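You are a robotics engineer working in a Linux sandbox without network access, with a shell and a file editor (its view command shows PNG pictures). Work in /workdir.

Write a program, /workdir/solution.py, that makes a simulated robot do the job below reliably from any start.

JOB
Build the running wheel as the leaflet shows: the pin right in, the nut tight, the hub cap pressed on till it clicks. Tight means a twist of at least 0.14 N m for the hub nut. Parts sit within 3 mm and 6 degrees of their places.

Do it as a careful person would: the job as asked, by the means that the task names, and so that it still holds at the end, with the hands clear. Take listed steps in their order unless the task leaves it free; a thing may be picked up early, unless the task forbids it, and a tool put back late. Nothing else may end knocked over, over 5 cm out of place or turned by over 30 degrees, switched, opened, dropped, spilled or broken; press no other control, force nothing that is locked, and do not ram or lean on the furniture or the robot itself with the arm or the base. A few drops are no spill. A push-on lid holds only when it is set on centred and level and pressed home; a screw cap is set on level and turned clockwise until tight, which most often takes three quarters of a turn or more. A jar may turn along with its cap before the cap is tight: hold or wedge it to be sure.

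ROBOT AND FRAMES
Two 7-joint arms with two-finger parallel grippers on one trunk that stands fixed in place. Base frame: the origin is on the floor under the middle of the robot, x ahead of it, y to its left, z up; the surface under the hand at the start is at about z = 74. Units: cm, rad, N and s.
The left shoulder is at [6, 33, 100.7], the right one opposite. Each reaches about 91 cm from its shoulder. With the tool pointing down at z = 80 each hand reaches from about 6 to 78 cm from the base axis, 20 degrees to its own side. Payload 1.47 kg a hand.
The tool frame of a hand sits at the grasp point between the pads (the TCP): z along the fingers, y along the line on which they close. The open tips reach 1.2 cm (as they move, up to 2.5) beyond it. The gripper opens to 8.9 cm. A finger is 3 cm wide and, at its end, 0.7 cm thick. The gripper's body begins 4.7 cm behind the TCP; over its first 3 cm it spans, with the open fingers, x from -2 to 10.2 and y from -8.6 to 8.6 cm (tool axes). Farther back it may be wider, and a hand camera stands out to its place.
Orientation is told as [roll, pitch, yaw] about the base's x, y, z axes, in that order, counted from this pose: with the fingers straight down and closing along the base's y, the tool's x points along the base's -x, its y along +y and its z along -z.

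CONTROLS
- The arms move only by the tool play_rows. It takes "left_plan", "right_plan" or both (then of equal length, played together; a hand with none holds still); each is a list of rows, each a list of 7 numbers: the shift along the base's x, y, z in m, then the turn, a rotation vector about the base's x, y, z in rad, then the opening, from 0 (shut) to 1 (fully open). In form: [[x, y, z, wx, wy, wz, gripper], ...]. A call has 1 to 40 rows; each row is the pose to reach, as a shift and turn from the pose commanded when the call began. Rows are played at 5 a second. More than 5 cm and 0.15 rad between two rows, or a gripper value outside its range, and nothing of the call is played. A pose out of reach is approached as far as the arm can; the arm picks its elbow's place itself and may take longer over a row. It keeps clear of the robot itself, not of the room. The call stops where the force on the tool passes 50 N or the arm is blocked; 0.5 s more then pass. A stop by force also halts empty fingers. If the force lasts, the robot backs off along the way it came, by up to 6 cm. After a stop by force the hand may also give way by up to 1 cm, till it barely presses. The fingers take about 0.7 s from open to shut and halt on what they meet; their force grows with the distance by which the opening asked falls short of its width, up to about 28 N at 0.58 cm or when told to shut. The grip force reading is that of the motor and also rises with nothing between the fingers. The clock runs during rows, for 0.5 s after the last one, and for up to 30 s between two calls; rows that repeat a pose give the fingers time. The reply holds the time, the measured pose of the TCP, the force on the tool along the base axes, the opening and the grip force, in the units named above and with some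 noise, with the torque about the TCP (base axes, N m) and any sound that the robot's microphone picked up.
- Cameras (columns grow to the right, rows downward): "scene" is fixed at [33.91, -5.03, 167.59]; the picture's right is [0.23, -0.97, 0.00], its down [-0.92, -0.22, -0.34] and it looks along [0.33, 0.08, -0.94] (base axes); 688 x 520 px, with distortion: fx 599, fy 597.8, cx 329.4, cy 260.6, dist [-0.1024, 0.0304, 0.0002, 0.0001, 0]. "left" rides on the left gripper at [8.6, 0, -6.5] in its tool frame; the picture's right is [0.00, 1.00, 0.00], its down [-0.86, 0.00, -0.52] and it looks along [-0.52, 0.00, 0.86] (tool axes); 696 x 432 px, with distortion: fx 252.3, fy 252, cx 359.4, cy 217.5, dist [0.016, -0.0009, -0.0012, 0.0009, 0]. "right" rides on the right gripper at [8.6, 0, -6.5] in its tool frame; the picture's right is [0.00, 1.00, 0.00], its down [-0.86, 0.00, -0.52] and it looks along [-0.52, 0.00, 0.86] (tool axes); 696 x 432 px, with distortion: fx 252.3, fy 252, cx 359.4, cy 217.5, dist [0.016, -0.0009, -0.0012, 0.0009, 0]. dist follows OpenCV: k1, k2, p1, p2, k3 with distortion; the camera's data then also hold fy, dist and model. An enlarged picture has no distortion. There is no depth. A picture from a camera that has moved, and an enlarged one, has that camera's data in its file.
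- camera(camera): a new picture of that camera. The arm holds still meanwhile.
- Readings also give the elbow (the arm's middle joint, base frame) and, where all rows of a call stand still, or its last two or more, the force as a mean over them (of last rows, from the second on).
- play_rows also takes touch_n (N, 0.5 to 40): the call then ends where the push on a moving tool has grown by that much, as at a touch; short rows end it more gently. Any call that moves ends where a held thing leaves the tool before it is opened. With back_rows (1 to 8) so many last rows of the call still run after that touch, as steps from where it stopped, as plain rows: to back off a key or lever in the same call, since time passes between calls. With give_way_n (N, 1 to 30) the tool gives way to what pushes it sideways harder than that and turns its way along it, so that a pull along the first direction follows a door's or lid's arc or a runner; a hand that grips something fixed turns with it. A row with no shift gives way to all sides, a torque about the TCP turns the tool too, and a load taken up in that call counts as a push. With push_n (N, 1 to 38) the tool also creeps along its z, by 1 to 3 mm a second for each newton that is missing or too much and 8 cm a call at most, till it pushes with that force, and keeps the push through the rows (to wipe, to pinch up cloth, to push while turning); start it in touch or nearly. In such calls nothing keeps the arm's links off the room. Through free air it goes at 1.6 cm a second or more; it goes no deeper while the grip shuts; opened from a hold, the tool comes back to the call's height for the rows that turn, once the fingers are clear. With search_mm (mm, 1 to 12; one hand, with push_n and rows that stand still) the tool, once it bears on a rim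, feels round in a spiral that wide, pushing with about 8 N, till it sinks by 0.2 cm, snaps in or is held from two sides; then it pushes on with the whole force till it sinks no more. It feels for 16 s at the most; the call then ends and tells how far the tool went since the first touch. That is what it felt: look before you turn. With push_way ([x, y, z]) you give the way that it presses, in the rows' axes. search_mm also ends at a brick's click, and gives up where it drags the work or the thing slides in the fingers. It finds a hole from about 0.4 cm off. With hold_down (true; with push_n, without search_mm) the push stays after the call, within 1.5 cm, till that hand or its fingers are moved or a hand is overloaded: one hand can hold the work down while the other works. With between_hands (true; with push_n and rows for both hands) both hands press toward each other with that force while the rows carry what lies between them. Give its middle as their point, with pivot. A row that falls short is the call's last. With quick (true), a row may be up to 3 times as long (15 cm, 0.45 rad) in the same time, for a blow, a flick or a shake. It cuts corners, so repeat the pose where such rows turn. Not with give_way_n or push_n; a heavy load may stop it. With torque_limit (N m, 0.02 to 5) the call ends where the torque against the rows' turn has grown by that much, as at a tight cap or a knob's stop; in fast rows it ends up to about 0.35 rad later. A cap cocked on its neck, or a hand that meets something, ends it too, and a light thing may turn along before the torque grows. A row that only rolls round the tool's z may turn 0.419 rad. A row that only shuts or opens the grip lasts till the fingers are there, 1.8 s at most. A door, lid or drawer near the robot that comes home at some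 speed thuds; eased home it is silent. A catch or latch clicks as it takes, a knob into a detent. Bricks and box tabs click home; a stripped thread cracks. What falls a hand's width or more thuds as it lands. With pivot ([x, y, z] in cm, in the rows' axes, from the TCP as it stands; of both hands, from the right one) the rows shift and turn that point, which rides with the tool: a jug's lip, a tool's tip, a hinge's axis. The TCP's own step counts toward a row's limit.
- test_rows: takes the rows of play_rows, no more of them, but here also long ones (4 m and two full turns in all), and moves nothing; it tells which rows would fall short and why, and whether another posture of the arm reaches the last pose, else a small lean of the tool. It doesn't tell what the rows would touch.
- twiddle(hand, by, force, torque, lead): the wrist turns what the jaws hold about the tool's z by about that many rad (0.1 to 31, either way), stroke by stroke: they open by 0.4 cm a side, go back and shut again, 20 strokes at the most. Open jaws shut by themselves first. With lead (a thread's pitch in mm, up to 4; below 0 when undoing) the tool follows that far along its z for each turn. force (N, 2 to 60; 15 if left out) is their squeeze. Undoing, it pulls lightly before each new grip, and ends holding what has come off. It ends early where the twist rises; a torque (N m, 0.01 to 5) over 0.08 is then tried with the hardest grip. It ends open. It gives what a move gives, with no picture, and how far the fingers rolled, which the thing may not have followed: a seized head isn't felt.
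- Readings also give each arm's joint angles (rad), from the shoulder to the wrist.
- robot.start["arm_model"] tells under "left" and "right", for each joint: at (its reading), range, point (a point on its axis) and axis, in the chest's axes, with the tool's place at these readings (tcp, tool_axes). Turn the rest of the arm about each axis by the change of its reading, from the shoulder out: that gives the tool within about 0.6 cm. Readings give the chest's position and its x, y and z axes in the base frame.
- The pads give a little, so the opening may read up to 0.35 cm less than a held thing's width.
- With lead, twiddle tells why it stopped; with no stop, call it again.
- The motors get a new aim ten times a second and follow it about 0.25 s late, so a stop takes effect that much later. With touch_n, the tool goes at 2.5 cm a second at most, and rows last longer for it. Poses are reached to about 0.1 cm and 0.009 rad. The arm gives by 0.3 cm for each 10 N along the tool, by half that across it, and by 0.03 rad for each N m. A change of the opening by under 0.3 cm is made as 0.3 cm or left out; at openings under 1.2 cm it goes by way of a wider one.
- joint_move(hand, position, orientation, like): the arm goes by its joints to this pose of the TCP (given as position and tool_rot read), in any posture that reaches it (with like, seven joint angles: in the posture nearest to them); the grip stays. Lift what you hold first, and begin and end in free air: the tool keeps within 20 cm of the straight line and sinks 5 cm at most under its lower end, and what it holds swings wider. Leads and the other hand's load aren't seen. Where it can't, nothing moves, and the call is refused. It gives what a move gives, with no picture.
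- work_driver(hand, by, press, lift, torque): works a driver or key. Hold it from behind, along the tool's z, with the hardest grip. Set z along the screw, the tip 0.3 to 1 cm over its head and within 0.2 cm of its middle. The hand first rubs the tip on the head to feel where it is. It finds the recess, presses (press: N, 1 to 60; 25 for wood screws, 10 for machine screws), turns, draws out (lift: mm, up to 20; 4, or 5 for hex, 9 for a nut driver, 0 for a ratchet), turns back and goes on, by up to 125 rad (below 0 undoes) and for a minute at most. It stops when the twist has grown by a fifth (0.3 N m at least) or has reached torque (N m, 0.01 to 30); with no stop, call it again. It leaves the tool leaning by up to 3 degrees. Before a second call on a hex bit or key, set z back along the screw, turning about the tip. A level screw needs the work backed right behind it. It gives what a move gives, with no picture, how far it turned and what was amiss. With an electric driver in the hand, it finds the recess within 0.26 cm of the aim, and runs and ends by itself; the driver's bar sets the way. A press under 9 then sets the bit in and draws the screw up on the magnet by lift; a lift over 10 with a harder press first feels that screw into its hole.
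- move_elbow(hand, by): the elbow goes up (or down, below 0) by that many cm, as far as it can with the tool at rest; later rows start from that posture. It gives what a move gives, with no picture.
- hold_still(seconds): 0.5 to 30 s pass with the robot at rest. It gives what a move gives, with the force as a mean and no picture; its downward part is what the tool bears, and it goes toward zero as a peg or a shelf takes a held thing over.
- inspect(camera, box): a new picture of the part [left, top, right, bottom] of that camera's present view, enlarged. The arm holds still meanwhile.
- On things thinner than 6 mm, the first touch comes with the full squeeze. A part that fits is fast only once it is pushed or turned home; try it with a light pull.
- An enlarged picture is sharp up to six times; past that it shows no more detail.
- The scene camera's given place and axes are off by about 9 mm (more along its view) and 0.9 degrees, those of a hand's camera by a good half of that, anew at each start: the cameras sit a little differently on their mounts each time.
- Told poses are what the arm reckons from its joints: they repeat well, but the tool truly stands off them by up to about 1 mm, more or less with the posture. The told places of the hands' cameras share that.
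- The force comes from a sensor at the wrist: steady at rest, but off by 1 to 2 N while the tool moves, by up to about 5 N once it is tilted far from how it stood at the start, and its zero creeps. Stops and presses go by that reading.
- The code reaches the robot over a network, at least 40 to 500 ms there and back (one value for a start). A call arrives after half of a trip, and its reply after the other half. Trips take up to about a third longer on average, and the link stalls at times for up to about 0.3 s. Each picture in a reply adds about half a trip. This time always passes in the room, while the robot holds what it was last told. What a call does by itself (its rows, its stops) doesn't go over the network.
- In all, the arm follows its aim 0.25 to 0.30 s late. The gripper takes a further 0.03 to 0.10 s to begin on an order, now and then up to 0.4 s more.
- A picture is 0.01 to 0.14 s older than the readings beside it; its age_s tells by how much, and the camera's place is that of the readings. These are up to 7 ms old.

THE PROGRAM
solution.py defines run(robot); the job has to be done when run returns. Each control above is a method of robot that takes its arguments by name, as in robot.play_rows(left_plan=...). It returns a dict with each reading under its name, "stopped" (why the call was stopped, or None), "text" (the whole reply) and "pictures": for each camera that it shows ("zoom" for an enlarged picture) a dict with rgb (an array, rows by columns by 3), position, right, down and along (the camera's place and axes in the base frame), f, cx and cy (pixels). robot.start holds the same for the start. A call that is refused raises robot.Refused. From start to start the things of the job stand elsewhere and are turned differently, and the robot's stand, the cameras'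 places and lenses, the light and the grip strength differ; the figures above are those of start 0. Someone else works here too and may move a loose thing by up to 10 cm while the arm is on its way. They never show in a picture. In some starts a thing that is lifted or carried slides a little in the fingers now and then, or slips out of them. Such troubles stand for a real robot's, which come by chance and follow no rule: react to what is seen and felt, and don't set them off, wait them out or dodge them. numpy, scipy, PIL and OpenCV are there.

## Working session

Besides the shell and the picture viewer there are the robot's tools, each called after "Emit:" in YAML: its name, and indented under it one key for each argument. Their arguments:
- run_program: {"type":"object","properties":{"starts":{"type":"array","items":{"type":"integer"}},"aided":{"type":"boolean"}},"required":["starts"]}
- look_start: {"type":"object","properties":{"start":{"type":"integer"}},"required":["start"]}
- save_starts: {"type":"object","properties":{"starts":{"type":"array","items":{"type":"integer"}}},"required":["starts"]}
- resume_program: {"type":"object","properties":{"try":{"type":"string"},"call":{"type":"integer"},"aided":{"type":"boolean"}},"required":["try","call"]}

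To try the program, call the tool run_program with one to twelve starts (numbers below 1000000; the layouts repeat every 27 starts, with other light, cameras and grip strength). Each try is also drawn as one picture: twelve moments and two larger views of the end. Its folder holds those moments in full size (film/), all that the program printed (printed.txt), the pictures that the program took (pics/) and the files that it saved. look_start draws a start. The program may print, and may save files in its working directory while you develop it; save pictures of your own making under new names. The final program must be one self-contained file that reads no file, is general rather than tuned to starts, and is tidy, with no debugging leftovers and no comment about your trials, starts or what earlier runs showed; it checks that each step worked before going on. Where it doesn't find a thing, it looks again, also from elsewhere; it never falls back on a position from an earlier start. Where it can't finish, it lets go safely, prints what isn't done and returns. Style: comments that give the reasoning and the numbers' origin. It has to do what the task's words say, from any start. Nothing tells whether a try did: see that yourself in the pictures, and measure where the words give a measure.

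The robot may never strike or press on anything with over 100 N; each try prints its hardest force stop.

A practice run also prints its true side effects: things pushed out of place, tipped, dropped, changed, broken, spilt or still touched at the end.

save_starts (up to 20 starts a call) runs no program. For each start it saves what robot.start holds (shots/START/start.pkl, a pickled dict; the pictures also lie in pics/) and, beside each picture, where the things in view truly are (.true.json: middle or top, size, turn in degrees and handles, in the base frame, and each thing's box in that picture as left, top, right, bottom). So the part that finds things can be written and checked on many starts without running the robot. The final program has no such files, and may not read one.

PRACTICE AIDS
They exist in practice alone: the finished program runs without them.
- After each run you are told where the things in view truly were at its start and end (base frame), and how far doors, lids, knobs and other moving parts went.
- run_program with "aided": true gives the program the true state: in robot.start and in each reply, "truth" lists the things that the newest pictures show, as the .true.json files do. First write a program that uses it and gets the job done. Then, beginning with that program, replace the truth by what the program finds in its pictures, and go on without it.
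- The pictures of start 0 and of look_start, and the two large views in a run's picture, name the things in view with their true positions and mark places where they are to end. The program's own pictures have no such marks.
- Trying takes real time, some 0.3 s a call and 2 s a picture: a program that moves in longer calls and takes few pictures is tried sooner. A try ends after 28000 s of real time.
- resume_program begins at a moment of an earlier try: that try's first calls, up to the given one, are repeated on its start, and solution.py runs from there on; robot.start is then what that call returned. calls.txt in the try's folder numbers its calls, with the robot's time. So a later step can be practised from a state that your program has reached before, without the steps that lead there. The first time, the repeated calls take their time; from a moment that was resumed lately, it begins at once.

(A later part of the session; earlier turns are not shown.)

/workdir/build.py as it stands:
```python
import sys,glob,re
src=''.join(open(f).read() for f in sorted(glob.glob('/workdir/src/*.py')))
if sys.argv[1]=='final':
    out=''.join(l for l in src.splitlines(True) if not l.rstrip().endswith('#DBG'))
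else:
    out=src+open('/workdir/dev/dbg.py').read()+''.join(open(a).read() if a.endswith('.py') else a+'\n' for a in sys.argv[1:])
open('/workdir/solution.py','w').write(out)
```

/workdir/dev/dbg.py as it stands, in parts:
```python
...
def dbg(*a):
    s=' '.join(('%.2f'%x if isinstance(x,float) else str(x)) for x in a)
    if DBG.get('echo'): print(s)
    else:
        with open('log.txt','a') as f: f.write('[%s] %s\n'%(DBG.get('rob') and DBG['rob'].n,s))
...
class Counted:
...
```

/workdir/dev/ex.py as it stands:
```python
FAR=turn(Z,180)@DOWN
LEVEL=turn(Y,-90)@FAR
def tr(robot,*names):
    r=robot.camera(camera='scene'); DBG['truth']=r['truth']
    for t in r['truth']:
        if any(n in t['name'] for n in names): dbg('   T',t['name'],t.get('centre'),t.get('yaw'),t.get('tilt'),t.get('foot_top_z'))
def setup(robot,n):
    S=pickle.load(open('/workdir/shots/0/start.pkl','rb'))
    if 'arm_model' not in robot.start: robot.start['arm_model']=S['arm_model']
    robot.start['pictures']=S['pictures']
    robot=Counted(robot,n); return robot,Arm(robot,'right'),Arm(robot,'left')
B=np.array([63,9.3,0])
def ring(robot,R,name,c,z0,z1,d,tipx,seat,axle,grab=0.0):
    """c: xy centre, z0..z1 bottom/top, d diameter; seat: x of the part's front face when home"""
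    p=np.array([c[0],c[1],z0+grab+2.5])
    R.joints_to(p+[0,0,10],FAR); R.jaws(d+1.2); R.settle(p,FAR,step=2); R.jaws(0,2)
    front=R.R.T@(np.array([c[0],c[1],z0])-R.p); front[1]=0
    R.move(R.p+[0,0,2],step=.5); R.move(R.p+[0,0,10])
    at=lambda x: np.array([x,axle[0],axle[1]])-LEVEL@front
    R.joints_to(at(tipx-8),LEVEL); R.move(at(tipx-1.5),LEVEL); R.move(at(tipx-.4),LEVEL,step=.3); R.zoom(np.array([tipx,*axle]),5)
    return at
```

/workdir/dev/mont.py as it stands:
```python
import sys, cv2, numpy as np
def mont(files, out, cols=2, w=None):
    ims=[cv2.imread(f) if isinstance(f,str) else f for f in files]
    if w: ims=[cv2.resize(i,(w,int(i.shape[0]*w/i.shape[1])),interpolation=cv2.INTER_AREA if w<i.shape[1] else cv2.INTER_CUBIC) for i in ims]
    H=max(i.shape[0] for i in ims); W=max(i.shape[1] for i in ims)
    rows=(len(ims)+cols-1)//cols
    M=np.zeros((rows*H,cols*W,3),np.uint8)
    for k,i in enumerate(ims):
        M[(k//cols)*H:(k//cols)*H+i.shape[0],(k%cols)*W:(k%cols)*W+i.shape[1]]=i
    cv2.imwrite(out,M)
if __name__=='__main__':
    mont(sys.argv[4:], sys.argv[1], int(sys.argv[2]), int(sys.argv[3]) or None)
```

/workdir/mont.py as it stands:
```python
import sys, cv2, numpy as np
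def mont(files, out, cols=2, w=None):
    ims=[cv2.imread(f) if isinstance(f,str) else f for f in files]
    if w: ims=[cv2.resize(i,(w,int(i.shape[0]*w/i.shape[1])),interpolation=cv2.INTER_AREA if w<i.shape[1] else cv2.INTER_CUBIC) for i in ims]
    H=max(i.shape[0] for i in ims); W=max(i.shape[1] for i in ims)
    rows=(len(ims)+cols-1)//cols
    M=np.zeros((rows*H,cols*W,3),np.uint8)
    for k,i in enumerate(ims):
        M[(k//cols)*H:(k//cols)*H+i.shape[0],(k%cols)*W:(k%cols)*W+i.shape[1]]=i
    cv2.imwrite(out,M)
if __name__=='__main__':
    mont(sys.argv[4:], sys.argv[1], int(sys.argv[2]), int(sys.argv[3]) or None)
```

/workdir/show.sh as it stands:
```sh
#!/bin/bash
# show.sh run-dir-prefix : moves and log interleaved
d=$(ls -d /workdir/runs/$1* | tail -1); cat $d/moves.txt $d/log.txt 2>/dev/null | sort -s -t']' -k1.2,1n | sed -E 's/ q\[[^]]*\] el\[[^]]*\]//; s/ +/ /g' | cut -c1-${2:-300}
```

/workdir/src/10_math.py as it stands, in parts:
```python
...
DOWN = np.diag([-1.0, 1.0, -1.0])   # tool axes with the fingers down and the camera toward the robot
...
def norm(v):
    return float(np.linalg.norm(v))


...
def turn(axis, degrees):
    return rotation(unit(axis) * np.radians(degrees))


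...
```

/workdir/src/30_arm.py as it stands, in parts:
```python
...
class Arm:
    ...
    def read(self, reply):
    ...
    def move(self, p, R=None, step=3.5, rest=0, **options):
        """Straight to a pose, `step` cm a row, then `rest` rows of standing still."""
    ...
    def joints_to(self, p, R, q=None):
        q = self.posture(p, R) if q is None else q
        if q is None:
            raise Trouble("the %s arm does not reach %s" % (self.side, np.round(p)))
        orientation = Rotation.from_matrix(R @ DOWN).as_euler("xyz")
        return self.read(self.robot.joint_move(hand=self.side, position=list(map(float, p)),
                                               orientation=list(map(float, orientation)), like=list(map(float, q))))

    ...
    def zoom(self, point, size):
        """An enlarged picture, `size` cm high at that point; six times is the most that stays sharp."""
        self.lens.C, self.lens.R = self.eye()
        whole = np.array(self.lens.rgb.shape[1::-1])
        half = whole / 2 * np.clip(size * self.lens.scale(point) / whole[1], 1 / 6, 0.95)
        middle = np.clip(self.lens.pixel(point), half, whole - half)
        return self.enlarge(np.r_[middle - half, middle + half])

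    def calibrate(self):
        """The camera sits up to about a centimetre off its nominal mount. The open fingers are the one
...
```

```bash
cd /workdir && ./show.sh 016 400 | sed -E 's/ z\[[^]]*\] y\[[^]]*\]//; s/; the commanded.*//' | awk 'NR>2 && ((NR-3)%5==0||(NR-3)%5==2||(NR-3)%5==3) || NR>42'
```

```text
[114] offset 0 0.10
[116] 171.5 r p[58.6 9.23 88.51] op 2.20 F[-0.4 0.2 0.3] T[-0.04 0.04 -0.05] 
[117] 173.9 r p[59.3 9.21 88.43] op 2.20 F[-0.3 0.1 -0.4] T[-0.04 0.07 -0.03] stopped in row 8 (right hand): the force on the tool changed by as much as was asked
[118] offset 0 0.20
[120] 177.6 r p[58.58 9.14 88.59] op 2.20 F[-0.5 0.1 0.6] T[-0.04 0.09 -0.03] 
[121] 179.9 r p[59.11 9.21 88.59] op 2.20 F[-1.3 0.1 0.8] T[-0.05 0.06 -0.03] stopped in row 8 (right hand): the force on the tool changed by as much as was asked
[122] offset 0.10 0
[124] 183.3 r p[58.51 9.21 88.36] op 2.20 F[-0.4 0.2 0.5] T[-0.04 0.06 -0.05] 
[125] 185.6 r p[59.24 9.29 88.38] op 2.20 F[-0.6 0.3 0.5] T[-0.04 0.06 -0.08] stopped in row 8 (right hand): the force on the tool changed by as much as was asked
[126] offset 0.10 0.10
[128] 189.4 r p[58.58 9.26 88.5 ] op 2.20 F[-0.6 0.2 0.1] T[-0.05 0.01 -0.06] 
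[129] 191.6 r p[59.13 9.34 88.47] op 2.20 F[-1.2 0.3 0.5] T[-0.04 0.04 -0.05] stopped in row 7 (right hand): the force on the tool changed by as much as was asked
[130] offset 0.10 -0.10
[132] 195.3 r p[58.57 9.25 88.24] op 2.20 F[-0.5 0.1 0.6] T[-0.05 0.08 -0.04] 
[133] 197.6 r p[59.13 9.35 88.36] op 2.20 F[-0.5 0.3 0.7] T[-0.04 0.09 -0.07] stopped in row 7 (right hand): the force on the tool changed by as much as was asked
[134] offset 0 -0.10
[136] 201.2 r p[58.55 9.23 88.25] op 2.20 F[-0.7 -0.2 0.7] T[-0.04 0.09 0.01] 
[137] 203.5 r p[59.2 9.2 88.31] op 2.20 F[-0.4 -0.1 0.5] T[-0.05 0.08 0. ] stopped in row 8 (right hand): the force on the tool changed by as much as was asked
[138] offset 0 -0.20
[140] 207.0 r p[58.53 9.17 88.22] op 2.20 F[-0.7 0.2 0.6] T[-0.04 0.08 -0.06] 
[141] 209.4 r p[59.22 9.2 88.26] op 2.20 F[-1.4 -0.5 1.4] T[-0.03 0.02 -0.06] stopped in row 8 (right hand): the force on the tool changed by as much as was asked
[142] offset -0.10 0
[144] 213.0 r p[58.51 9.06 88.34] op 2.20 F[-0.6 0.4 0.6] T[-0.04 0.08 -0.09] 
[145] 215.5 r p[59.31 9.12 88.34] op 2.20 F[-0.7 0.5 -0.4] T[-0.04 0.07 -0.04] stopped in row 9 (right hand): the force on the tool changed by as much as was asked
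[147] 234.5 r p[59.77 9.21 88.38] op 2.20 F[-8.17 0.66 1.31] T[-0.07 0.06 -0.07] the right tool went since the first touch: [0.42, 0.04, -0.05]
```

```bash
cd /workdir && rm -f v/a.png; ls runs/016_start0/pics | tail -20; python3 mont.py v/a.png 2 696 $(ls runs/016*/pics/*_zoom.png | tail -4); sed -n '90,104p' runs/016_start0/calls.txt
```

```text
146_zoom.json
146_zoom.png
185_zoom.json
185_zoom.png
90 130.0 s play_rows
91 131.5 s play_rows
92 133.0 s play_rows
93 134.5 s play_rows
94 138.9 s joint_move
95 140.0 s play_rows
96 141.7 s play_rows
97 141.9 s inspect
98 144.0 s play_rows
99 146.7 s play_rows
100 148.1 s play_rows
101 149.6 s play_rows
102 149.8 s inspect
103 150.1 s camera
104 153.8 s joint_move
```

View /workdir/v/a.png

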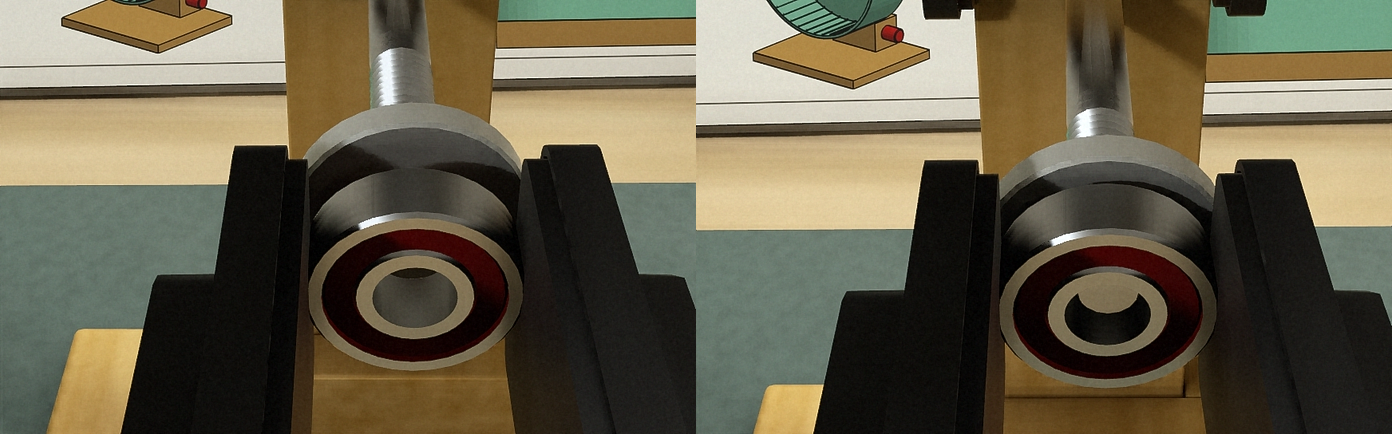

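```bash
cd /workdir && cat > dev/e3.py <<'E'
def run(robot):
    robot,R,L=setup(robot,96); L.grip=R.grip=0
    p0=R.p.copy(); R.zoom(R.p+3*X,5)
    for k in range(2,18):
        R.move(p0+.3*k*X,LEVEL,step=.15,rest=2)
        if norm(R.force)>30: break
        if k%4==0: R.zoom(R.p+3*X,5); tr(robot,'washer','upright')
    R.zoom(R.p+3*X,5); tr(robot,'washer','upright')
E
python3 build.py dev/ex.py dev/e3.py
```

```text
(no output)
```

Emit:
resume_program:
  try: "016_start0"
  call: 96
  aided: true

```text
start 0: the program ran to its end; ended at 173 s after 27 calls; force stops 0; side effects: runner upright is still touched; runner washer0 is still touched; picture: runs/017_start0/film.png
truly, at the start (base frame, cm): wheel upright middle [63.7, -4.2, 79.8], turned -90.0 degrees; locking pin middle [47.1, -11.9, 74.6], turned -93.0 degrees; nylon washer middle [70.5, -12.2, 75.9], turned -90.0 degrees; nylon washer middle [70.5, -18.7, 75.9], turned -90.0 degrees; axle spacer middle [73.9, 11.4, 75.5], turned -72.0 degrees; ball bearing middle [64.5, -12.2, 76.0], turned -90.0 degrees; ball bearing middle [64.5, -18.7, 76.0], turned -90.0 degrees; wheel drum middle [64.1, 28.3, 78.0], turned -91.0 degrees; hub nut middle [57.0, -24.4, 75.6], turned -70.0 degrees; hub cap middle [48.8, -19.9, 75.7], turned 75.0 degrees; blue t-shirt middle [73.3, -38.7, 77.5], its own corners (two of the hem, then the upper outer ends) [[65.5, -39.4, 74.5], [72.7, -38.4, 74.5], [78.3, -48.8, 74.5], [67.9, -31.1, 74.5]], the middle of its top edge [81.8, -41.1, 74.9], 20% lying open; laundry basket middle [73.0, -40.0, 78.0], turned -90.0 degrees; wheel foot middle [64.0, 9.3, 77.1], turned -90.0 degrees; running wheel work board middle [63.0, 9.3, 75.1], turned -90.0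 degrees
truly, at the end (base frame, cm): wheel upright middle [65.4, 9.1, 83.2], turned -90.0 degrees; locking pin middle [68.6, 7.9, 77.7], turned -90.0 degrees; nylon washer middle [66.0, 9.1, 88.5], turned -90.0 degrees; nylon washer middle [70.6, -18.7, 75.9], turned -90.0 degrees; axle spacer middle [74.0, 11.4, 75.5], turned -72.0 degrees; ball bearing middle [64.6, -12.2, 76.0], turned -90.0 degrees; ball bearing middle [64.6, -18.7, 76.0], turned -90.0 degrees; wheel drum middle [64.1, 28.3, 78.0], turned -91.0 degrees; hub nut middle [57.1, -24.4, 75.6], turned -70.0 degrees; hub cap middle [48.9, -19.9, 75.7], turned 75.0 degrees; wheel foot middle [64.6, 9.1, 77.1], turned -90.0 degrees; running wheel work board middle [63.1, 9.3, 75.1], turned -90.0 degrees; leaflet middle [92.7, 13.1, 87.3], turned -89.0 degrees
```

```bash
cd /workdir && ./show.sh 017 400 | sed -E 's/; the commanded.*//' | grep -v '18.7'; rm -f v/a.png;  python3 mont.py v/a.png 3 460 $(ls runs/017*/pics/*_zoom.png | tail -6)
```

```text
[96] 141.7 r p[58.48 9.09 88.4 ] z[ 1. 0.01 -0. ] y[ 0.01 -1. 0. ] op 2.60 F[-0.5 0.2 0.5] T[-0.05 0.03 -0.07] 
[96] 141.7 l p[68.63 9.18 90.77] z[ 0.02 -0. -1. ] y[-0. -1. 0.] op 3.60 F[-0.8 1.3 19.9] T[-0.01 -0.05 -0.03] 
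[98] 144.2 r p[59.03 9.19 88.43] z[ 1. 0. -0.] y[ 0. -1. 0.] op 2.60 F[-1.96 0.33 1.55] T[-0.05 0.06 -0.04] 
[99] 145.9 r p[59.07 9.2 88.44] z[1. 0. 0.] y[ 0. -1. -0.] op 2.60 F[-8.32 -1. 4.24] T[-0.04 -0.04 -0.06] 
[100] 148.1 r p[59.85 9.12 88.45] z[1. 0. 0.] y[ 0. -1. 0.] op 2.60 F[-2.73 1.96 3.53] T[-0.05 0.01 0.02] 
[102] T wheel upright [65.3, 9.2, 83.2] -90.00 90 [75.9, 90.5]
[102] T nylon washer [62.2, 9.1, 88.5] -90.00 91 [87.2, 89.7]
[103] 150.2 r p[59.96 9.09 88.42] z[ 1. 0. -0.] y[ 0. -1. -0.] op 2.60 F[-2.45 3.05 3.7 ] T[-0.05 0.01 0.04] 
[104] 151.9 r p[60.32 9.09 88.42] z[ 1. -0.01 -0. ] y[-0.01 -1. -0. ] op 2.60 F[-2.59 2.75 4.05] T[-0.04 -0.04 0.02] 
[105] 153.4 r p[60.63 9.1 88.41] z[1. 0. 0.] y[ 0. -1. 0.] op 2.60 F[-2.59 2.24 3.77] T[-0.04 -0.03 -0.02] 
[106] 155.0 r p[60.79 9.07 88.41] z[1. 0.01 0. ] y[ 0.01 -1. 0. ] op 2.60 F[-3.01 2.93 3.85] T[-0.05 -0.05 0. ] 
[108] T wheel upright [65.4, 9.1, 83.2] -90.00 90 [75.9, 90.5]
[108] T nylon washer [63.2, 9.1, 88.4] -90.00 91 [87.2, 89.7]
[109] 157.4 r p[61.31 9.07 88.41] z[ 1. -0. 0.] y[-0. -1. -0.] op 2.60 F[-2.71 2.36 3.46] T[-0.04 -0.06 0.02] 
[110] 159.0 r p[61.44 9.07 88.41] z[ 1. -0. 0.] y[-0. -1. 0.] op 2.60 F[-2.54 2.01 3.74] T[-0.05 -0.06 0. ] 
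[111] 160.7 r p[61.72 9.07 88.4 ] z[ 1. 0. -0.] y[ 0. -1. -0.] op 2.60 F[-3.03 1.71 3.65] T[-0.04 -0.07 -0.01] 
[112] 162.4 r p[62.17 9.06 88.41] z[ 1. -0. -0.] y[-0. -1. 0.] op 2.60 F[-2.89 1.87 5.25] T[-0.04 -0.04 -0.02] 
[114] T wheel upright [65.4, 9.1, 83.2] -90.00 90 [75.9, 90.5]
[114] T nylon washer [64.5, 9.1, 88.5] -90.00 91 [87.2, 89.7]
[115] 164.7 r p[62.4 9.07 88.41] z[ 1. -0. -0.] y[-0. -1. 0.] op 2.60 F[-2.41 1.24 5.43] T[-0.04 -0.02 -0.07] 
[116] 166.2 r p[62.7 9.07 88.42] z[ 1. -0. 0.] y[-0. -1. -0.] op 2.60 F[-2.29 1.06 5.05] T[-0.04 -0.01 -0.03] 
[117] 167.8 r p[63.09 9.09 88.41] z[1. 0.01 0. ] y[ 0.01 -1. 0. ] op 2.60 F[-2.44 1.11 4.97] T[-0.04 -0.04 -0.08] 
[118] 169.3 r p[63.22 9.09 88.44] z[ 1. -0. -0.] y[-0. -1. -0.] op 2.60 F[-2.51 0.92 5.16] T[-0.04 -0.04 -0.03] 
[120] T wheel upright [65.4, 9.1, 83.2] -90.00 90 [75.9, 90.5]
[120] T nylon washer [65.6, 9.1, 88.5] -90.00 91 [87.2, 89.7]
[121] 171.8 r p[63.61 9.09 88.44] z[ 1. -0.01 -0. ] y[-0.01 -1. -0. ] op 2.60 F[-2.29 1.24 4.82] T[-0.05 -0.03 -0.05] 
[123] T wheel upright [65.4, 9.1, 83.2] -90.00 90 [75.9, 90.5]
[123] T nylon washer [66.0, 9.1, 88.5] -90.00 91 [87.2, 89.7]
```

View /workdir/v/a.png

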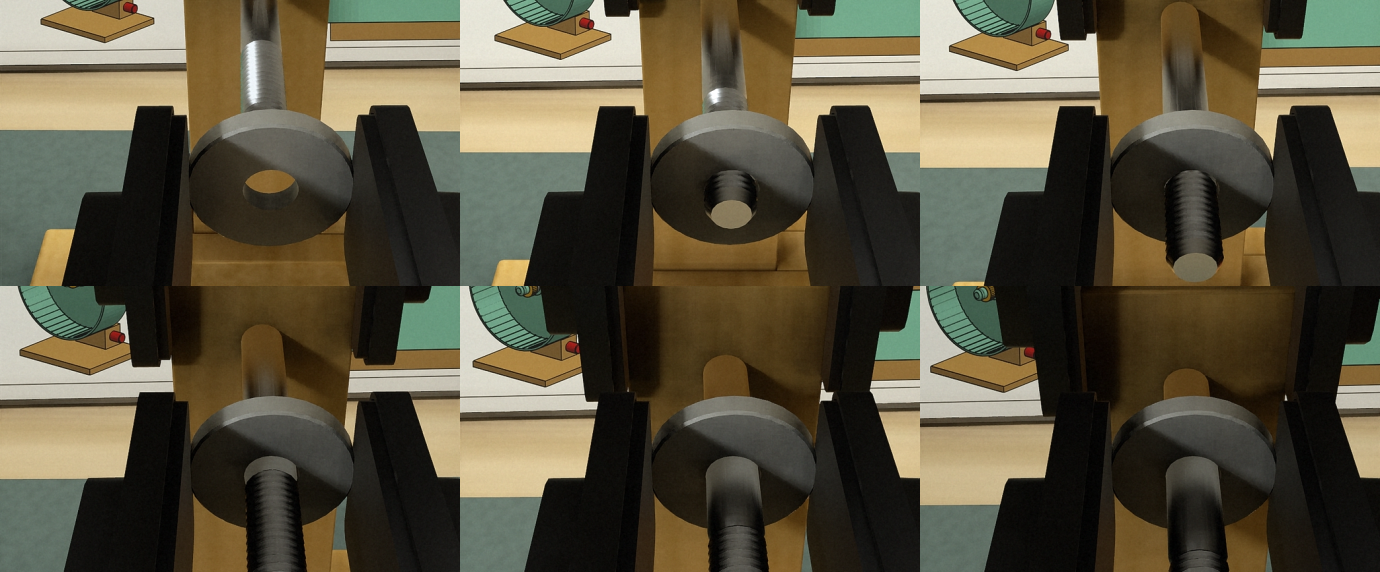

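```bash
cd /workdir
cat > dev/e4.py <<'E'
def run(robot):
    robot=Counted(robot); R=Arm(robot,'right'); T=robot.start['truth']
    R.joints_to([45,-10,100],DOWN); R.calibrate()
    r=robot.camera(camera='scene'); T=T+r['truth']; seen=[]
    for t in T:
        if not any(k in t['name'] for k in ('washer','bearing','nut','cap','spacer')) or t['name'] in seen: continue
        seen.append(t['name']); c=np.array(t['centre'])
        if c[0]>72: continue
        for Rt in (turn(Y,15)@DOWN if c[0]<60 else DOWN,turn(Y,-25)@DOWN):
            d=14+0*c[0]; way=Rt@turn(Y,-8)@R.camera_axes[:,2]; p=c-way*17-Rt@R.camera_at
            R.move(p,Rt); v=R.zoom(c,4); dbg('saw',v.n,t['name'],c,t['tilt'])
E
python3 build.py dev/e4.py
```

```text
(no output)
```

Emit:
run_program:
  starts: [3,15]
  aided: true

```text
start 3: the program ran to its end; ended at 22 s after 20 calls; force stops 0; side effects: none; picture: runs/018_start3/film.png
truly, at the start (base frame, cm): wheel upright middle [63.7, 0.8, 79.8], turned -90.0 degrees; locking pin middle [51.8, -1.3, 76.1], turned -90.0 degrees; nylon washer middle [70.5, -7.2, 75.9], turned -90.0 degrees; nylon washer middle [70.5, -13.7, 75.9], turned -90.0 degrees; axle spacer middle [77.0, -2.7, 75.5], turned -7.0 degrees; ball bearing middle [64.5, -7.2, 76.0], turned -90.0 degrees; ball bearing middle [64.5, -13.7, 76.0], turned -90.0 degrees; wheel drum middle [58.6, 35.4, 78.0], turned -162.0 degrees; hub nut middle [58.6, -11.3, 75.6], turned 40.0 degrees; hub cap middle [46.0, -11.9, 74.8], turned -150.0 degrees; blue t-shirt middle [73.3, -33.7, 77.5], its own corners (two of the hem, then the upper outer ends) [[65.5, -34.4, 74.5], [72.7, -33.4, 74.5], [78.3, -43.8, 74.5], [67.9, -26.1, 74.5]], the middle of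 its top edge [81.8, -36.1, 74.9], 20% lying open; laundry basket middle [73.0, -35.0, 78.0], turned -90.0 degrees; running wheel work board middle [63.0, 14.3, 75.1], turned -90.0 degrees; wheel foot middle [64.0, 14.3, 77.1], turned -90.0 degrees
truly, at the end (base frame, cm): wheel upright middle [63.7, 0.8, 79.8], turned -90.0 degrees; locking pin middle [51.8, -1.3, 76.1], turned -90.0 degrees; nylon washer middle [70.5, -7.2, 75.9], turned -90.0 degrees; nylon washer middle [70.5, -13.7, 75.9], turned -90.0 degrees; axle spacer middle [77.0, -2.7, 75.5], turned -7.0 degrees; ball bearing middle [64.5, -7.2, 76.0], turned -90.0 degrees; ball bearing middle [64.5, -13.7, 76.0], turned -90.0 degrees; wheel drum middle [58.6, 35.4, 78.0], turned -162.0 degrees; hub nut middle [58.6, -11.3, 75.6], turned 40.0 degrees; hub cap middle [46.0, -11.9, 74.8], turned -150.0 degrees; running wheel work board middle [63.0, 14.3, 75.1], turned -90.0 degrees; wheel foot middle [64.0, 14.3, 77.1], turned -90.0 degrees; blue t-shirt middle [73.3, -33.7, 77.5], its own corners (two of the hem, then the upper outer ends) [[65.5, -34.4, 74.5], [72.7, -33.4, 74.5], [78.3, -43.8, 74.5], [67.9, -26.1, 74.5]], the middle of its top edge [81.8, -36.1, 74.9], 20% lying open; laundry basket middle [73.0, -35.0, 78.0], turned -90.0 degrees

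start 15: the program ran to its end; ended at 20 s after 20 calls; force stops 0; side effects: none; picture: runs/018_start15/film.png
truly, at the start (base frame, cm): wheel upright middle [63.7, -4.2, 79.8], turned -90.0 degrees; locking pin middle [48.8, -7.1, 75.3], turned -141.0 degrees; nylon washer middle [70.5, -12.2, 75.9], turned -90.0 degrees; nylon washer middle [70.5, -18.7, 75.9], turned -90.0 degrees; axle spacer middle [79.3, 4.2, 74.8], turned 96.0 degrees; ball bearing middle [64.5, -12.2, 76.0], turned -90.0 degrees; ball bearing middle [64.5, -18.7, 76.0], turned -90.0 degrees; wheel drum middle [63.5, 28.4, 78.0], turned 93.0 degrees; hub nut middle [56.3, -14.5, 75.6], turned -115.0 degrees; hub cap middle [50.9, -25.9, 74.9], turned 8.0 degrees; wheel foot middle [64.0, 9.3, 77.1], turned -90.0 degrees; running wheel work board middle [63.0, 9.3, 75.1], turned -90.0 degrees
truly, at the end (base frame, cm): wheel upright middle [63.7, -4.2, 79.8], turned -90.0 degrees; locking pin middle [48.8, -7.1, 75.3], turned -141.0 degrees; nylon washer middle [70.5, -12.2, 75.9], turned -90.0 degrees; nylon washer middle [70.5, -18.7, 75.9], turned -90.0 degrees; axle spacer middle [79.3, 4.2, 74.8], turned 96.0 degrees; ball bearing middle [64.5, -12.2, 76.0], turned -90.0 degrees; ball bearing middle [64.5, -18.7, 76.0], turned -90.0 degrees; wheel drum middle [63.5, 28.4, 78.0], turned 93.0 degrees; hub nut middle [56.3, -14.5, 75.6], turned -115.0 degrees; hub cap middle [50.9, -25.9, 74.9], turned 8.0 degrees; blue t-shirt middle [73.3, -38.7, 77.5], its own corners (two of the hem, then the upper outer ends) [[65.5, -39.4, 74.5], [72.7, -38.4, 74.5], [78.3, -48.8, 74.5], [67.9, -31.1, 74.5]], the middle of its top edge [81.8, -41.1, 74.9], 20%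 lying open; laundry basket middle [73.0, -40.0, 78.0], turned -90.0 degrees; wheel foot middle [64.0, 9.3, 77.1], turned -90.0 degrees; running wheel work board middle [63.0, 9.3, 75.1], turned -90.0 degrees
```

```bash
cd /workdir && cat runs/018*/log.txt; rm -f v/a.png;  python3 mont.py v/a.png 4 420 $(ls runs/018_start3/pics/*_zoom.png | tail -n +3) $(ls runs/018_start15/pics/*_zoom.png | tail -n +3)
```

```text
[3] right cal [0.19 0.07 0.4 ] [ 0.24  0.12 -0.31] 0.96
[6] saw 6 nylon washer [ 70.5 -12.2  75.9] 0
[8] saw 8 nylon washer [ 70.5 -12.2  75.9] 0
[10] saw 10 ball bearing [ 64.5 -12.2  76. ] 0
[12] saw 12 ball bearing [ 64.5 -12.2  76. ] 0
[14] saw 14 hub nut [ 56.3 -14.5  75.6] 0
[16] saw 16 hub nut [ 56.3 -14.5  75.6] 0
[18] saw 18 hub cap [ 50.9 -25.9  74.9] 89
[20] saw 20 hub cap [ 50.9 -25.9  74.9] 89
[3] right cal [ 0.25 -0.42  0.27] [-0.33  0.02  0.2 ] 0.96
[6] saw 6 nylon washer [70.5 -7.2 75.9] 0
[8] saw 8 nylon washer [70.5 -7.2 75.9] 0
[10] saw 10 ball bearing [64.5 -7.2 76. ] 0
[12] saw 12 ball bearing [64.5 -7.2 76. ] 0
[14] saw 14 hub nut [ 58.6 -11.3  75.6] 0
[16] saw 16 hub nut [ 58.6 -11.3  75.6] 0
[18] saw 18 hub cap [ 46.  -11.9  74.8] 180
[20] saw 20 hub cap [ 46.  -11.9  74.8] 180
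```

View /workdir/v/a.png

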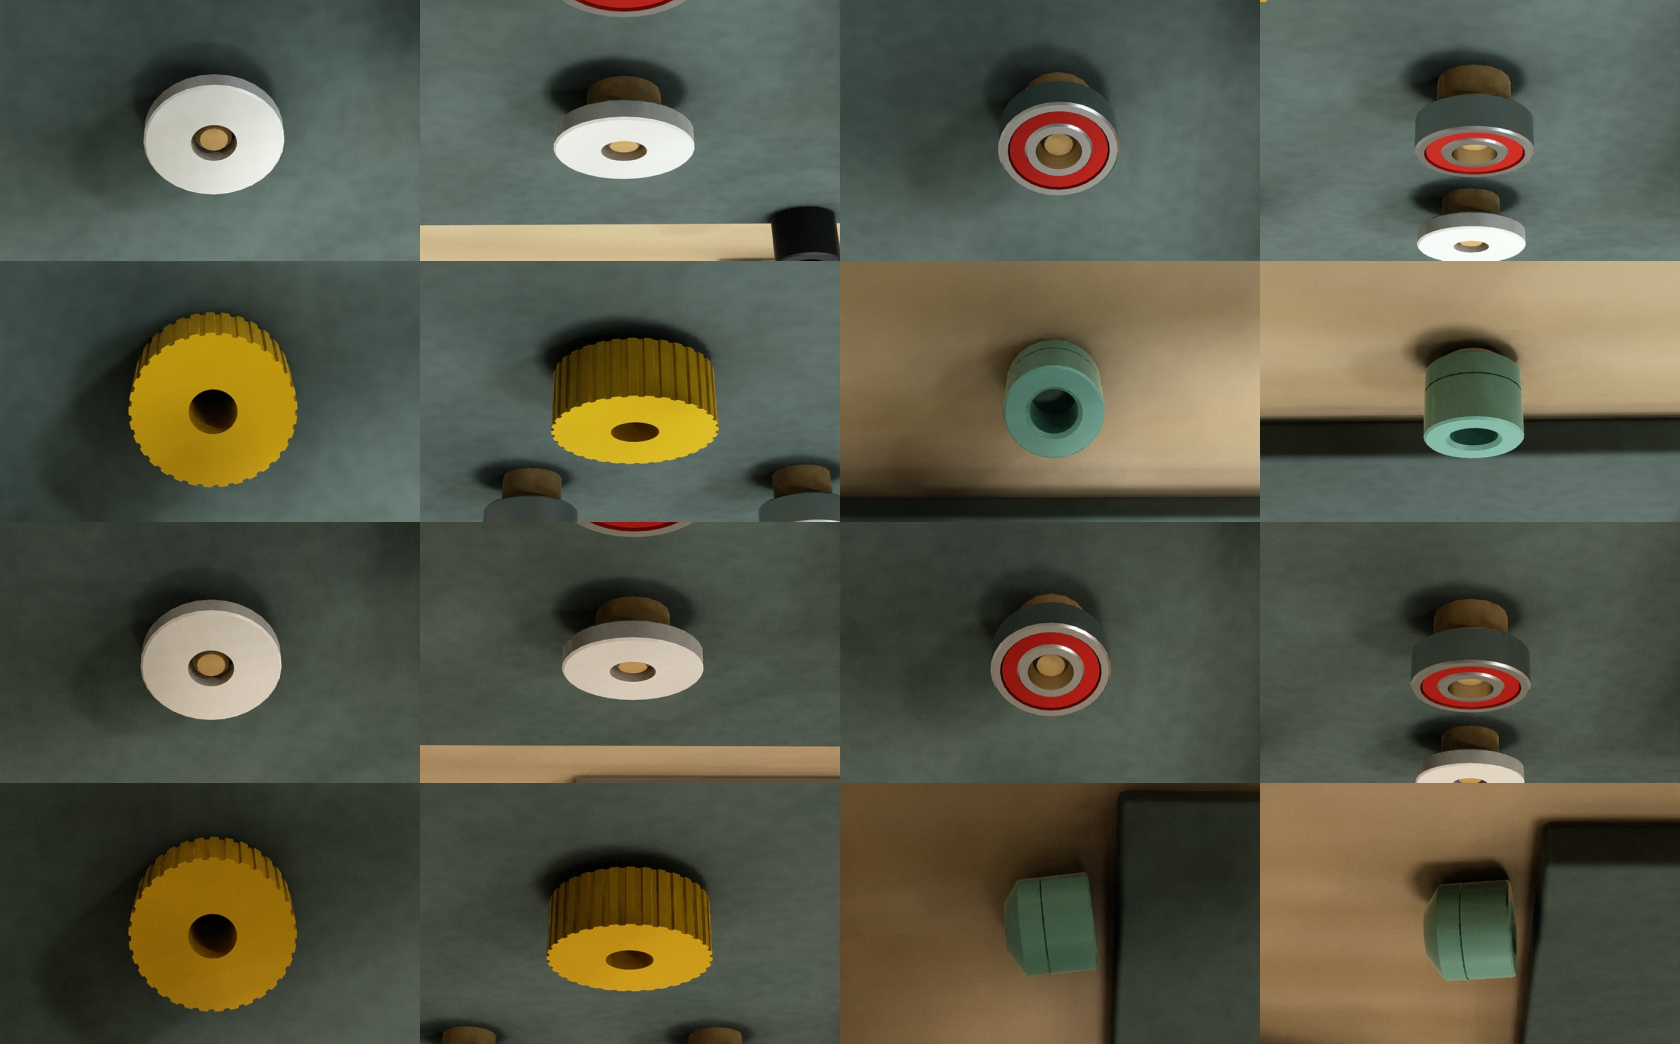

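```bash
cd /workdir && cat > dev/lay.py <<'E'
import json,glob,numpy as np
def layout(s):
    T={}
    for f in glob.glob('/workdir/shots/%d/pics/*.true.json'%s):
        for t in json.load(open(f))['things']:
            if 'centre' in t: T.setdefault(t['name'],t)
    return T
if __name__=='__main__':
  for s in range(27):
    T=layout(s); B=np.array(T['running wheel work board']['centre'])*[1,1,0]; o='%2d B(%d,%.0f)'%(s,B[0],B[1])
    for k in ('axle spacer','hub cap','hub nut','locking pin','wheel drum'):
        t=T.get(k)
        o+=' | %s'%k.split()[1][:3]+('%5.1f %5.1f %4.1f'%tuple(np.array(t['centre'])-B)+(' t%d'%t['tilt'] if t['tilt']>2 and k!='locking pin' else '')+(' y%d'%t['yaw'] if k=='locking pin' else '') if t else ' --')
    print(o)
E
python3 dev/lay.py
```

```text
 0 B(63,9) | spa 10.9   2.1 75.5 | cap-14.2 -29.2 75.7 | nut -6.0 -33.7 75.6 | pin-15.9 -21.2 74.6 y-93 | dru  1.1  19.0 78.0
 1 B(63,9) | spa 11.5  -5.3 75.5 | cap-25.8 -25.2 74.8 | nut -0.9 -33.5 75.6 | pin-11.2 -15.6 76.1 y-90 | dru -4.3  22.5 78.0
 2 B(63,9) | spa 11.1 -18.4 75.5 | cap-11.3 -35.7 74.8 | nut -4.5 -28.0 75.6 | pin-10.2 -21.3 75.7 y-73 | dru  2.7  22.5 78.0
 3 B(63,14) | spa 14.0 -17.0 75.5 | cap-17.0 -26.2 74.8 t180 | nut -4.4 -25.6 75.6 | pin-11.2 -15.6 76.1 y-90 | dru -4.4  21.1 78.0
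 4 B(63,4) | spa 11.7  -4.1 75.5 | cap-18.1 -28.1 74.8 | nut -6.1 -29.7 75.6 | pin-11.2 -15.6 76.1 y-90 | dru  4.1  20.5 78.0
 5 B(63,9) | spa -3.5 -18.7 75.5 | cap-17.8 -30.7 74.8 t180 | nut -2.7 -30.2 75.6 | pin-17.0 -13.0 74.6 y-69 | dru -3.7  21.7 78.0
 6 B(68,14) | spa -4.5 -21.5 75.5 | cap-13.3 -33.9 75.7 | nut -2.7 -25.2 75.6 | pin-17.4 -22.0 74.6 y75 | dru -2.3  21.8 78.0
 7 B(68,4) | spa 12.6 -14.1 75.5 | cap-12.0 -35.9 74.8 | nut -5.5 -33.7 75.6 | pin-13.5 -20.9 75.4 y-33 | dru  5.1  22.6 78.0
 8 B(63,9) | spa 13.2 -15.4 75.5 | cap-22.1 -29.2 74.8 | nut -7.5 -35.5 74.7 | pin-15.0 -19.4 75.1 y-128 | dru -3.8  21.3 78.0
 9 B(68,9) | spa 12.0 -22.9 75.5 | cap-23.0 -26.4 74.8 | nut -6.7 -33.7 75.6 | pin-12.8 -17.4 75.5 y-111 | dru  1.0  21.5 78.0
10 B(63,9) | spa 14.4   1.4 75.5 | cap-22.1 -26.7 74.8 | nut -4.5 -28.0 75.6 | pin-15.2 -18.9 75.1 y112 | dru -2.1  21.8 78.0Traceback (most recent call last):
  File "/workdir/dev/lay.py", line 10, in <module>
    T=layout(s); B=np.array(T['running wheel work board']['centre'])*[1,1,0]; o='%2d B(%d,%.0f)'%(s,B[0],B[1])
                            ~^^^^^^^^^^^^^^^^^^^^^^^^^^^^
KeyError: 'running wheel work board'
```

```bash
cd /workdir && sed -i "s/B=np.array(T\['running wheel work board'\]\['centre'\])\*\[1,1,0\]/B=(np.array(T['running wheel work board']['centre']) if 'running wheel work board' in T else np.array(T['wheel foot']['centre'])-[1,0,0])*[1,1,0]/" dev/lay.py && python3 dev/lay.py | tail -16
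```

```text
 0 B(63,9) | spa 10.9   2.1 75.5 | cap-14.2 -29.2 75.7 | nut -6.0 -33.7 75.6 | pin-15.9 -21.2 74.6 y-93 | dru  1.1  19.0 78.0
 1 B(63,9) | spa 11.5  -5.3 75.5 | cap-25.8 -25.2 74.8 | nut -0.9 -33.5 75.6 | pin-11.2 -15.6 76.1 y-90 | dru -4.3  22.5 78.0
 2 B(63,9) | spa 11.1 -18.4 75.5 | cap-11.3 -35.7 74.8 | nut -4.5 -28.0 75.6 | pin-10.2 -21.3 75.7 y-73 | dru  2.7  22.5 78.0
 3 B(63,14) | spa 14.0 -17.0 75.5 | cap-17.0 -26.2 74.8 t180 | nut -4.4 -25.6 75.6 | pin-11.2 -15.6 76.1 y-90 | dru -4.4  21.1 78.0
 4 B(63,4) | spa 11.7  -4.1 75.5 | cap-18.1 -28.1 74.8 | nut -6.1 -29.7 75.6 | pin-11.2 -15.6 76.1 y-90 | dru  4.1  20.5 78.0
 5 B(63,9) | spa -3.5 -18.7 75.5 | cap-17.8 -30.7 74.8 t180 | nut -2.7 -30.2 75.6 | pin-17.0 -13.0 74.6 y-69 | dru -3.7  21.7 78.0
 6 B(68,14) | spa -4.5 -21.5 75.5 | cap-13.3 -33.9 75.7 | nut -2.7 -25.2 75.6 | pin-17.4 -22.0 74.6 y75 | dru -2.3  21.8 78.0
 7 B(68,4) | spa 12.6 -14.1 75.5 | cap-12.0 -35.9 74.8 | nut -5.5 -33.7 75.6 | pin-13.5 -20.9 75.4 y-33 | dru  5.1  22.6 78.0
 8 B(63,9) | spa 13.2 -15.4 75.5 | cap-22.1 -29.2 74.8 | nut -7.5 -35.5 74.7 | pin-15.0 -19.4 75.1 y-128 | dru -3.8  21.3 78.0
 9 B(68,9) | spa 12.0 -22.9 75.5 | cap-23.0 -26.4 74.8 | nut -6.7 -33.7 75.6 | pin-12.8 -17.4 75.5 y-111 | dru  1.0  21.5 78.0
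10 B(63,9) | spa 14.4   1.4 75.5 | cap-22.1 -26.7 74.8 | nut -4.5 -28.0 75.6 | pin-15.2 -18.9 75.1 y112 | dru -2.1  21.8 78.0Traceback (most recent call last):
  File "/workdir/dev/lay.py", line 10, in <module>
    T=layout(s); B=(np.array(T['running wheel work board']['centre']) if 'running wheel work board' in T else np.array(T['wheel foot']['centre'])-[1,0,0])*[1,1,0]; o='%2d B(%d,%.0f)'%(s,B[0],B[1])
                                                                                                                       ~^^^^^^^^^^^^^^
KeyError: 'wheel foot'
```

```bash
cd /workdir && python3 - <<'E'
s=open('dev/lay.py').read()
import re
a=s.index("B=(np"); b=s.index("; o=")
s=s[:a]+"B=board(T)"+s[b:]
s=s.replace("if __name__","""def board(T):
    for k,o in (('running wheel work board',(0,0)),('wheel foot',(1,0)),('wheel upright',(.7,-13.5)),('laundry basket',(10,-49.3))):
        if k in T: return np.r_[np.array(T[k]['centre'][:2])-o,0]
if __name__""")
open('dev/lay.py','w').write(s)
E
python3 dev/lay.py | tail -16
```

```text
11 B(68,14) | spa -4.8 -18.3 75.5 | cap-28.1 -25.1 74.8 | nut -7.4 -32.4 75.6 | pin-12.8 -21.9 75.4 y0 | dru  1.0  21.5 78.0
12 B(63,14) | spa 11.1   1.6 75.5 | cap-24.8 -26.5 74.8 | nut -4.5 -28.0 75.6 | pin-14.6 -19.4 75.2 y121 | dru  1.0  21.5 78.0
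13 B(63,9) | spa 13.6  -5.0 75.5 | cap -9.7 -33.4 75.7 | nut  1.2 -32.7 75.6 | pin-13.9 -12.2 75.4 y-51 | dru  1.0  21.5 78.0
14 B(63,9) | spa 16.4 -15.4 74.8 t90 | cap-10.0 -33.4 75.7 | nut  0.2 -32.5 75.6 | pin-15.1 -21.3 75.1 y-108 | dru  4.0  22.2 78.0
15 B(63,9) | spa 16.3  -5.1 74.8 t90 | cap-12.1 -35.2 74.9 t89 | nut -6.7 -23.8 75.6 | pin-14.2 -16.4 75.3 y-141 | dru  0.5  19.1 78.0
16 B(68,9) | spa 15.9 -14.5 74.6 | cap-18.2 -26.7 74.8 | nut -1.7 -32.9 75.6 | pin-11.8 -23.1 75.5 y1 | dru  1.0  21.5 78.0
17 B(63,9) | spa -4.5 -21.5 75.5 | cap-19.4 -31.8 74.8 | nut -6.9 -33.9 75.6 | pin-19.5 -20.7 74.6 y73 | dru  1.0  21.5 78.0
18 B(63,14) | spa 12.4  -2.6 75.5 | cap-24.2 -25.1 74.8 | nut -6.9 -29.9 75.6 | pin-15.9 -13.8 74.6 y-91 | dru  1.0  21.5 78.0
19 B(63,9) | spa 12.5 -19.5 75.5 | cap-17.4 -34.9 74.8 | nut -7.5 -26.0 75.6 | pin-18.1 -21.2 74.6 y-72 | dru  2.1  20.6 78.0
20 B(68,4) | spa -4.6 -18.6 75.5 | cap-21.0 -29.9 74.8 | nut -8.8 -23.2 75.6 | pin-15.4 -13.5 75.2 y-23 | dru -2.7  21.9 78.0
21 B(68,14) | spa -3.3 -18.7 75.5 | cap-21.8 -26.1 74.8 | nut -6.1 -28.3 75.6 | pin-17.0 -16.6 74.6 y-89 | dru  3.5  21.0 78.0
22 B(68,9) | spa 13.3 -11.7 75.5 | cap-10.3 -33.2 75.7 | nut  3.3 -32.6 75.6 | pin-17.1 -16.3 74.6 y-109 | dru -4.2  21.2 78.0
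23 B(68,14) | spa  0.4 -17.6 75.5 | cap -8.9 -35.3 74.8 | nut -3.4 -30.4 75.6 | pin-15.0 -10.4 75.1 y-111 | dru  1.0  21.5 78.0
24 B(63,9) | spa -2.9 -18.2 75.5 | cap-19.6 -35.3 74.8 | nut -3.3 -23.3 75.6 | pin-18.7 -18.0 74.6 y-65 | dru  2.0  20.5 78.0
25 B(68,9) | spa 10.1   2.2 75.5 | cap-16.4 -34.4 74.8 | nut -3.0 -27.3 75.6 | pin-21.7 -17.1 74.6 y-100 | dru -4.1  22.0 78.0
26 B(68,9) | spa 13.6 -18.9 75.5 | cap-17.9 -30.9 74.8 | nut -7.5 -35.1 74.9 t20 | pin-13.1 -20.9 75.5 y-107 | dru  1.0  21.5 78.0
```

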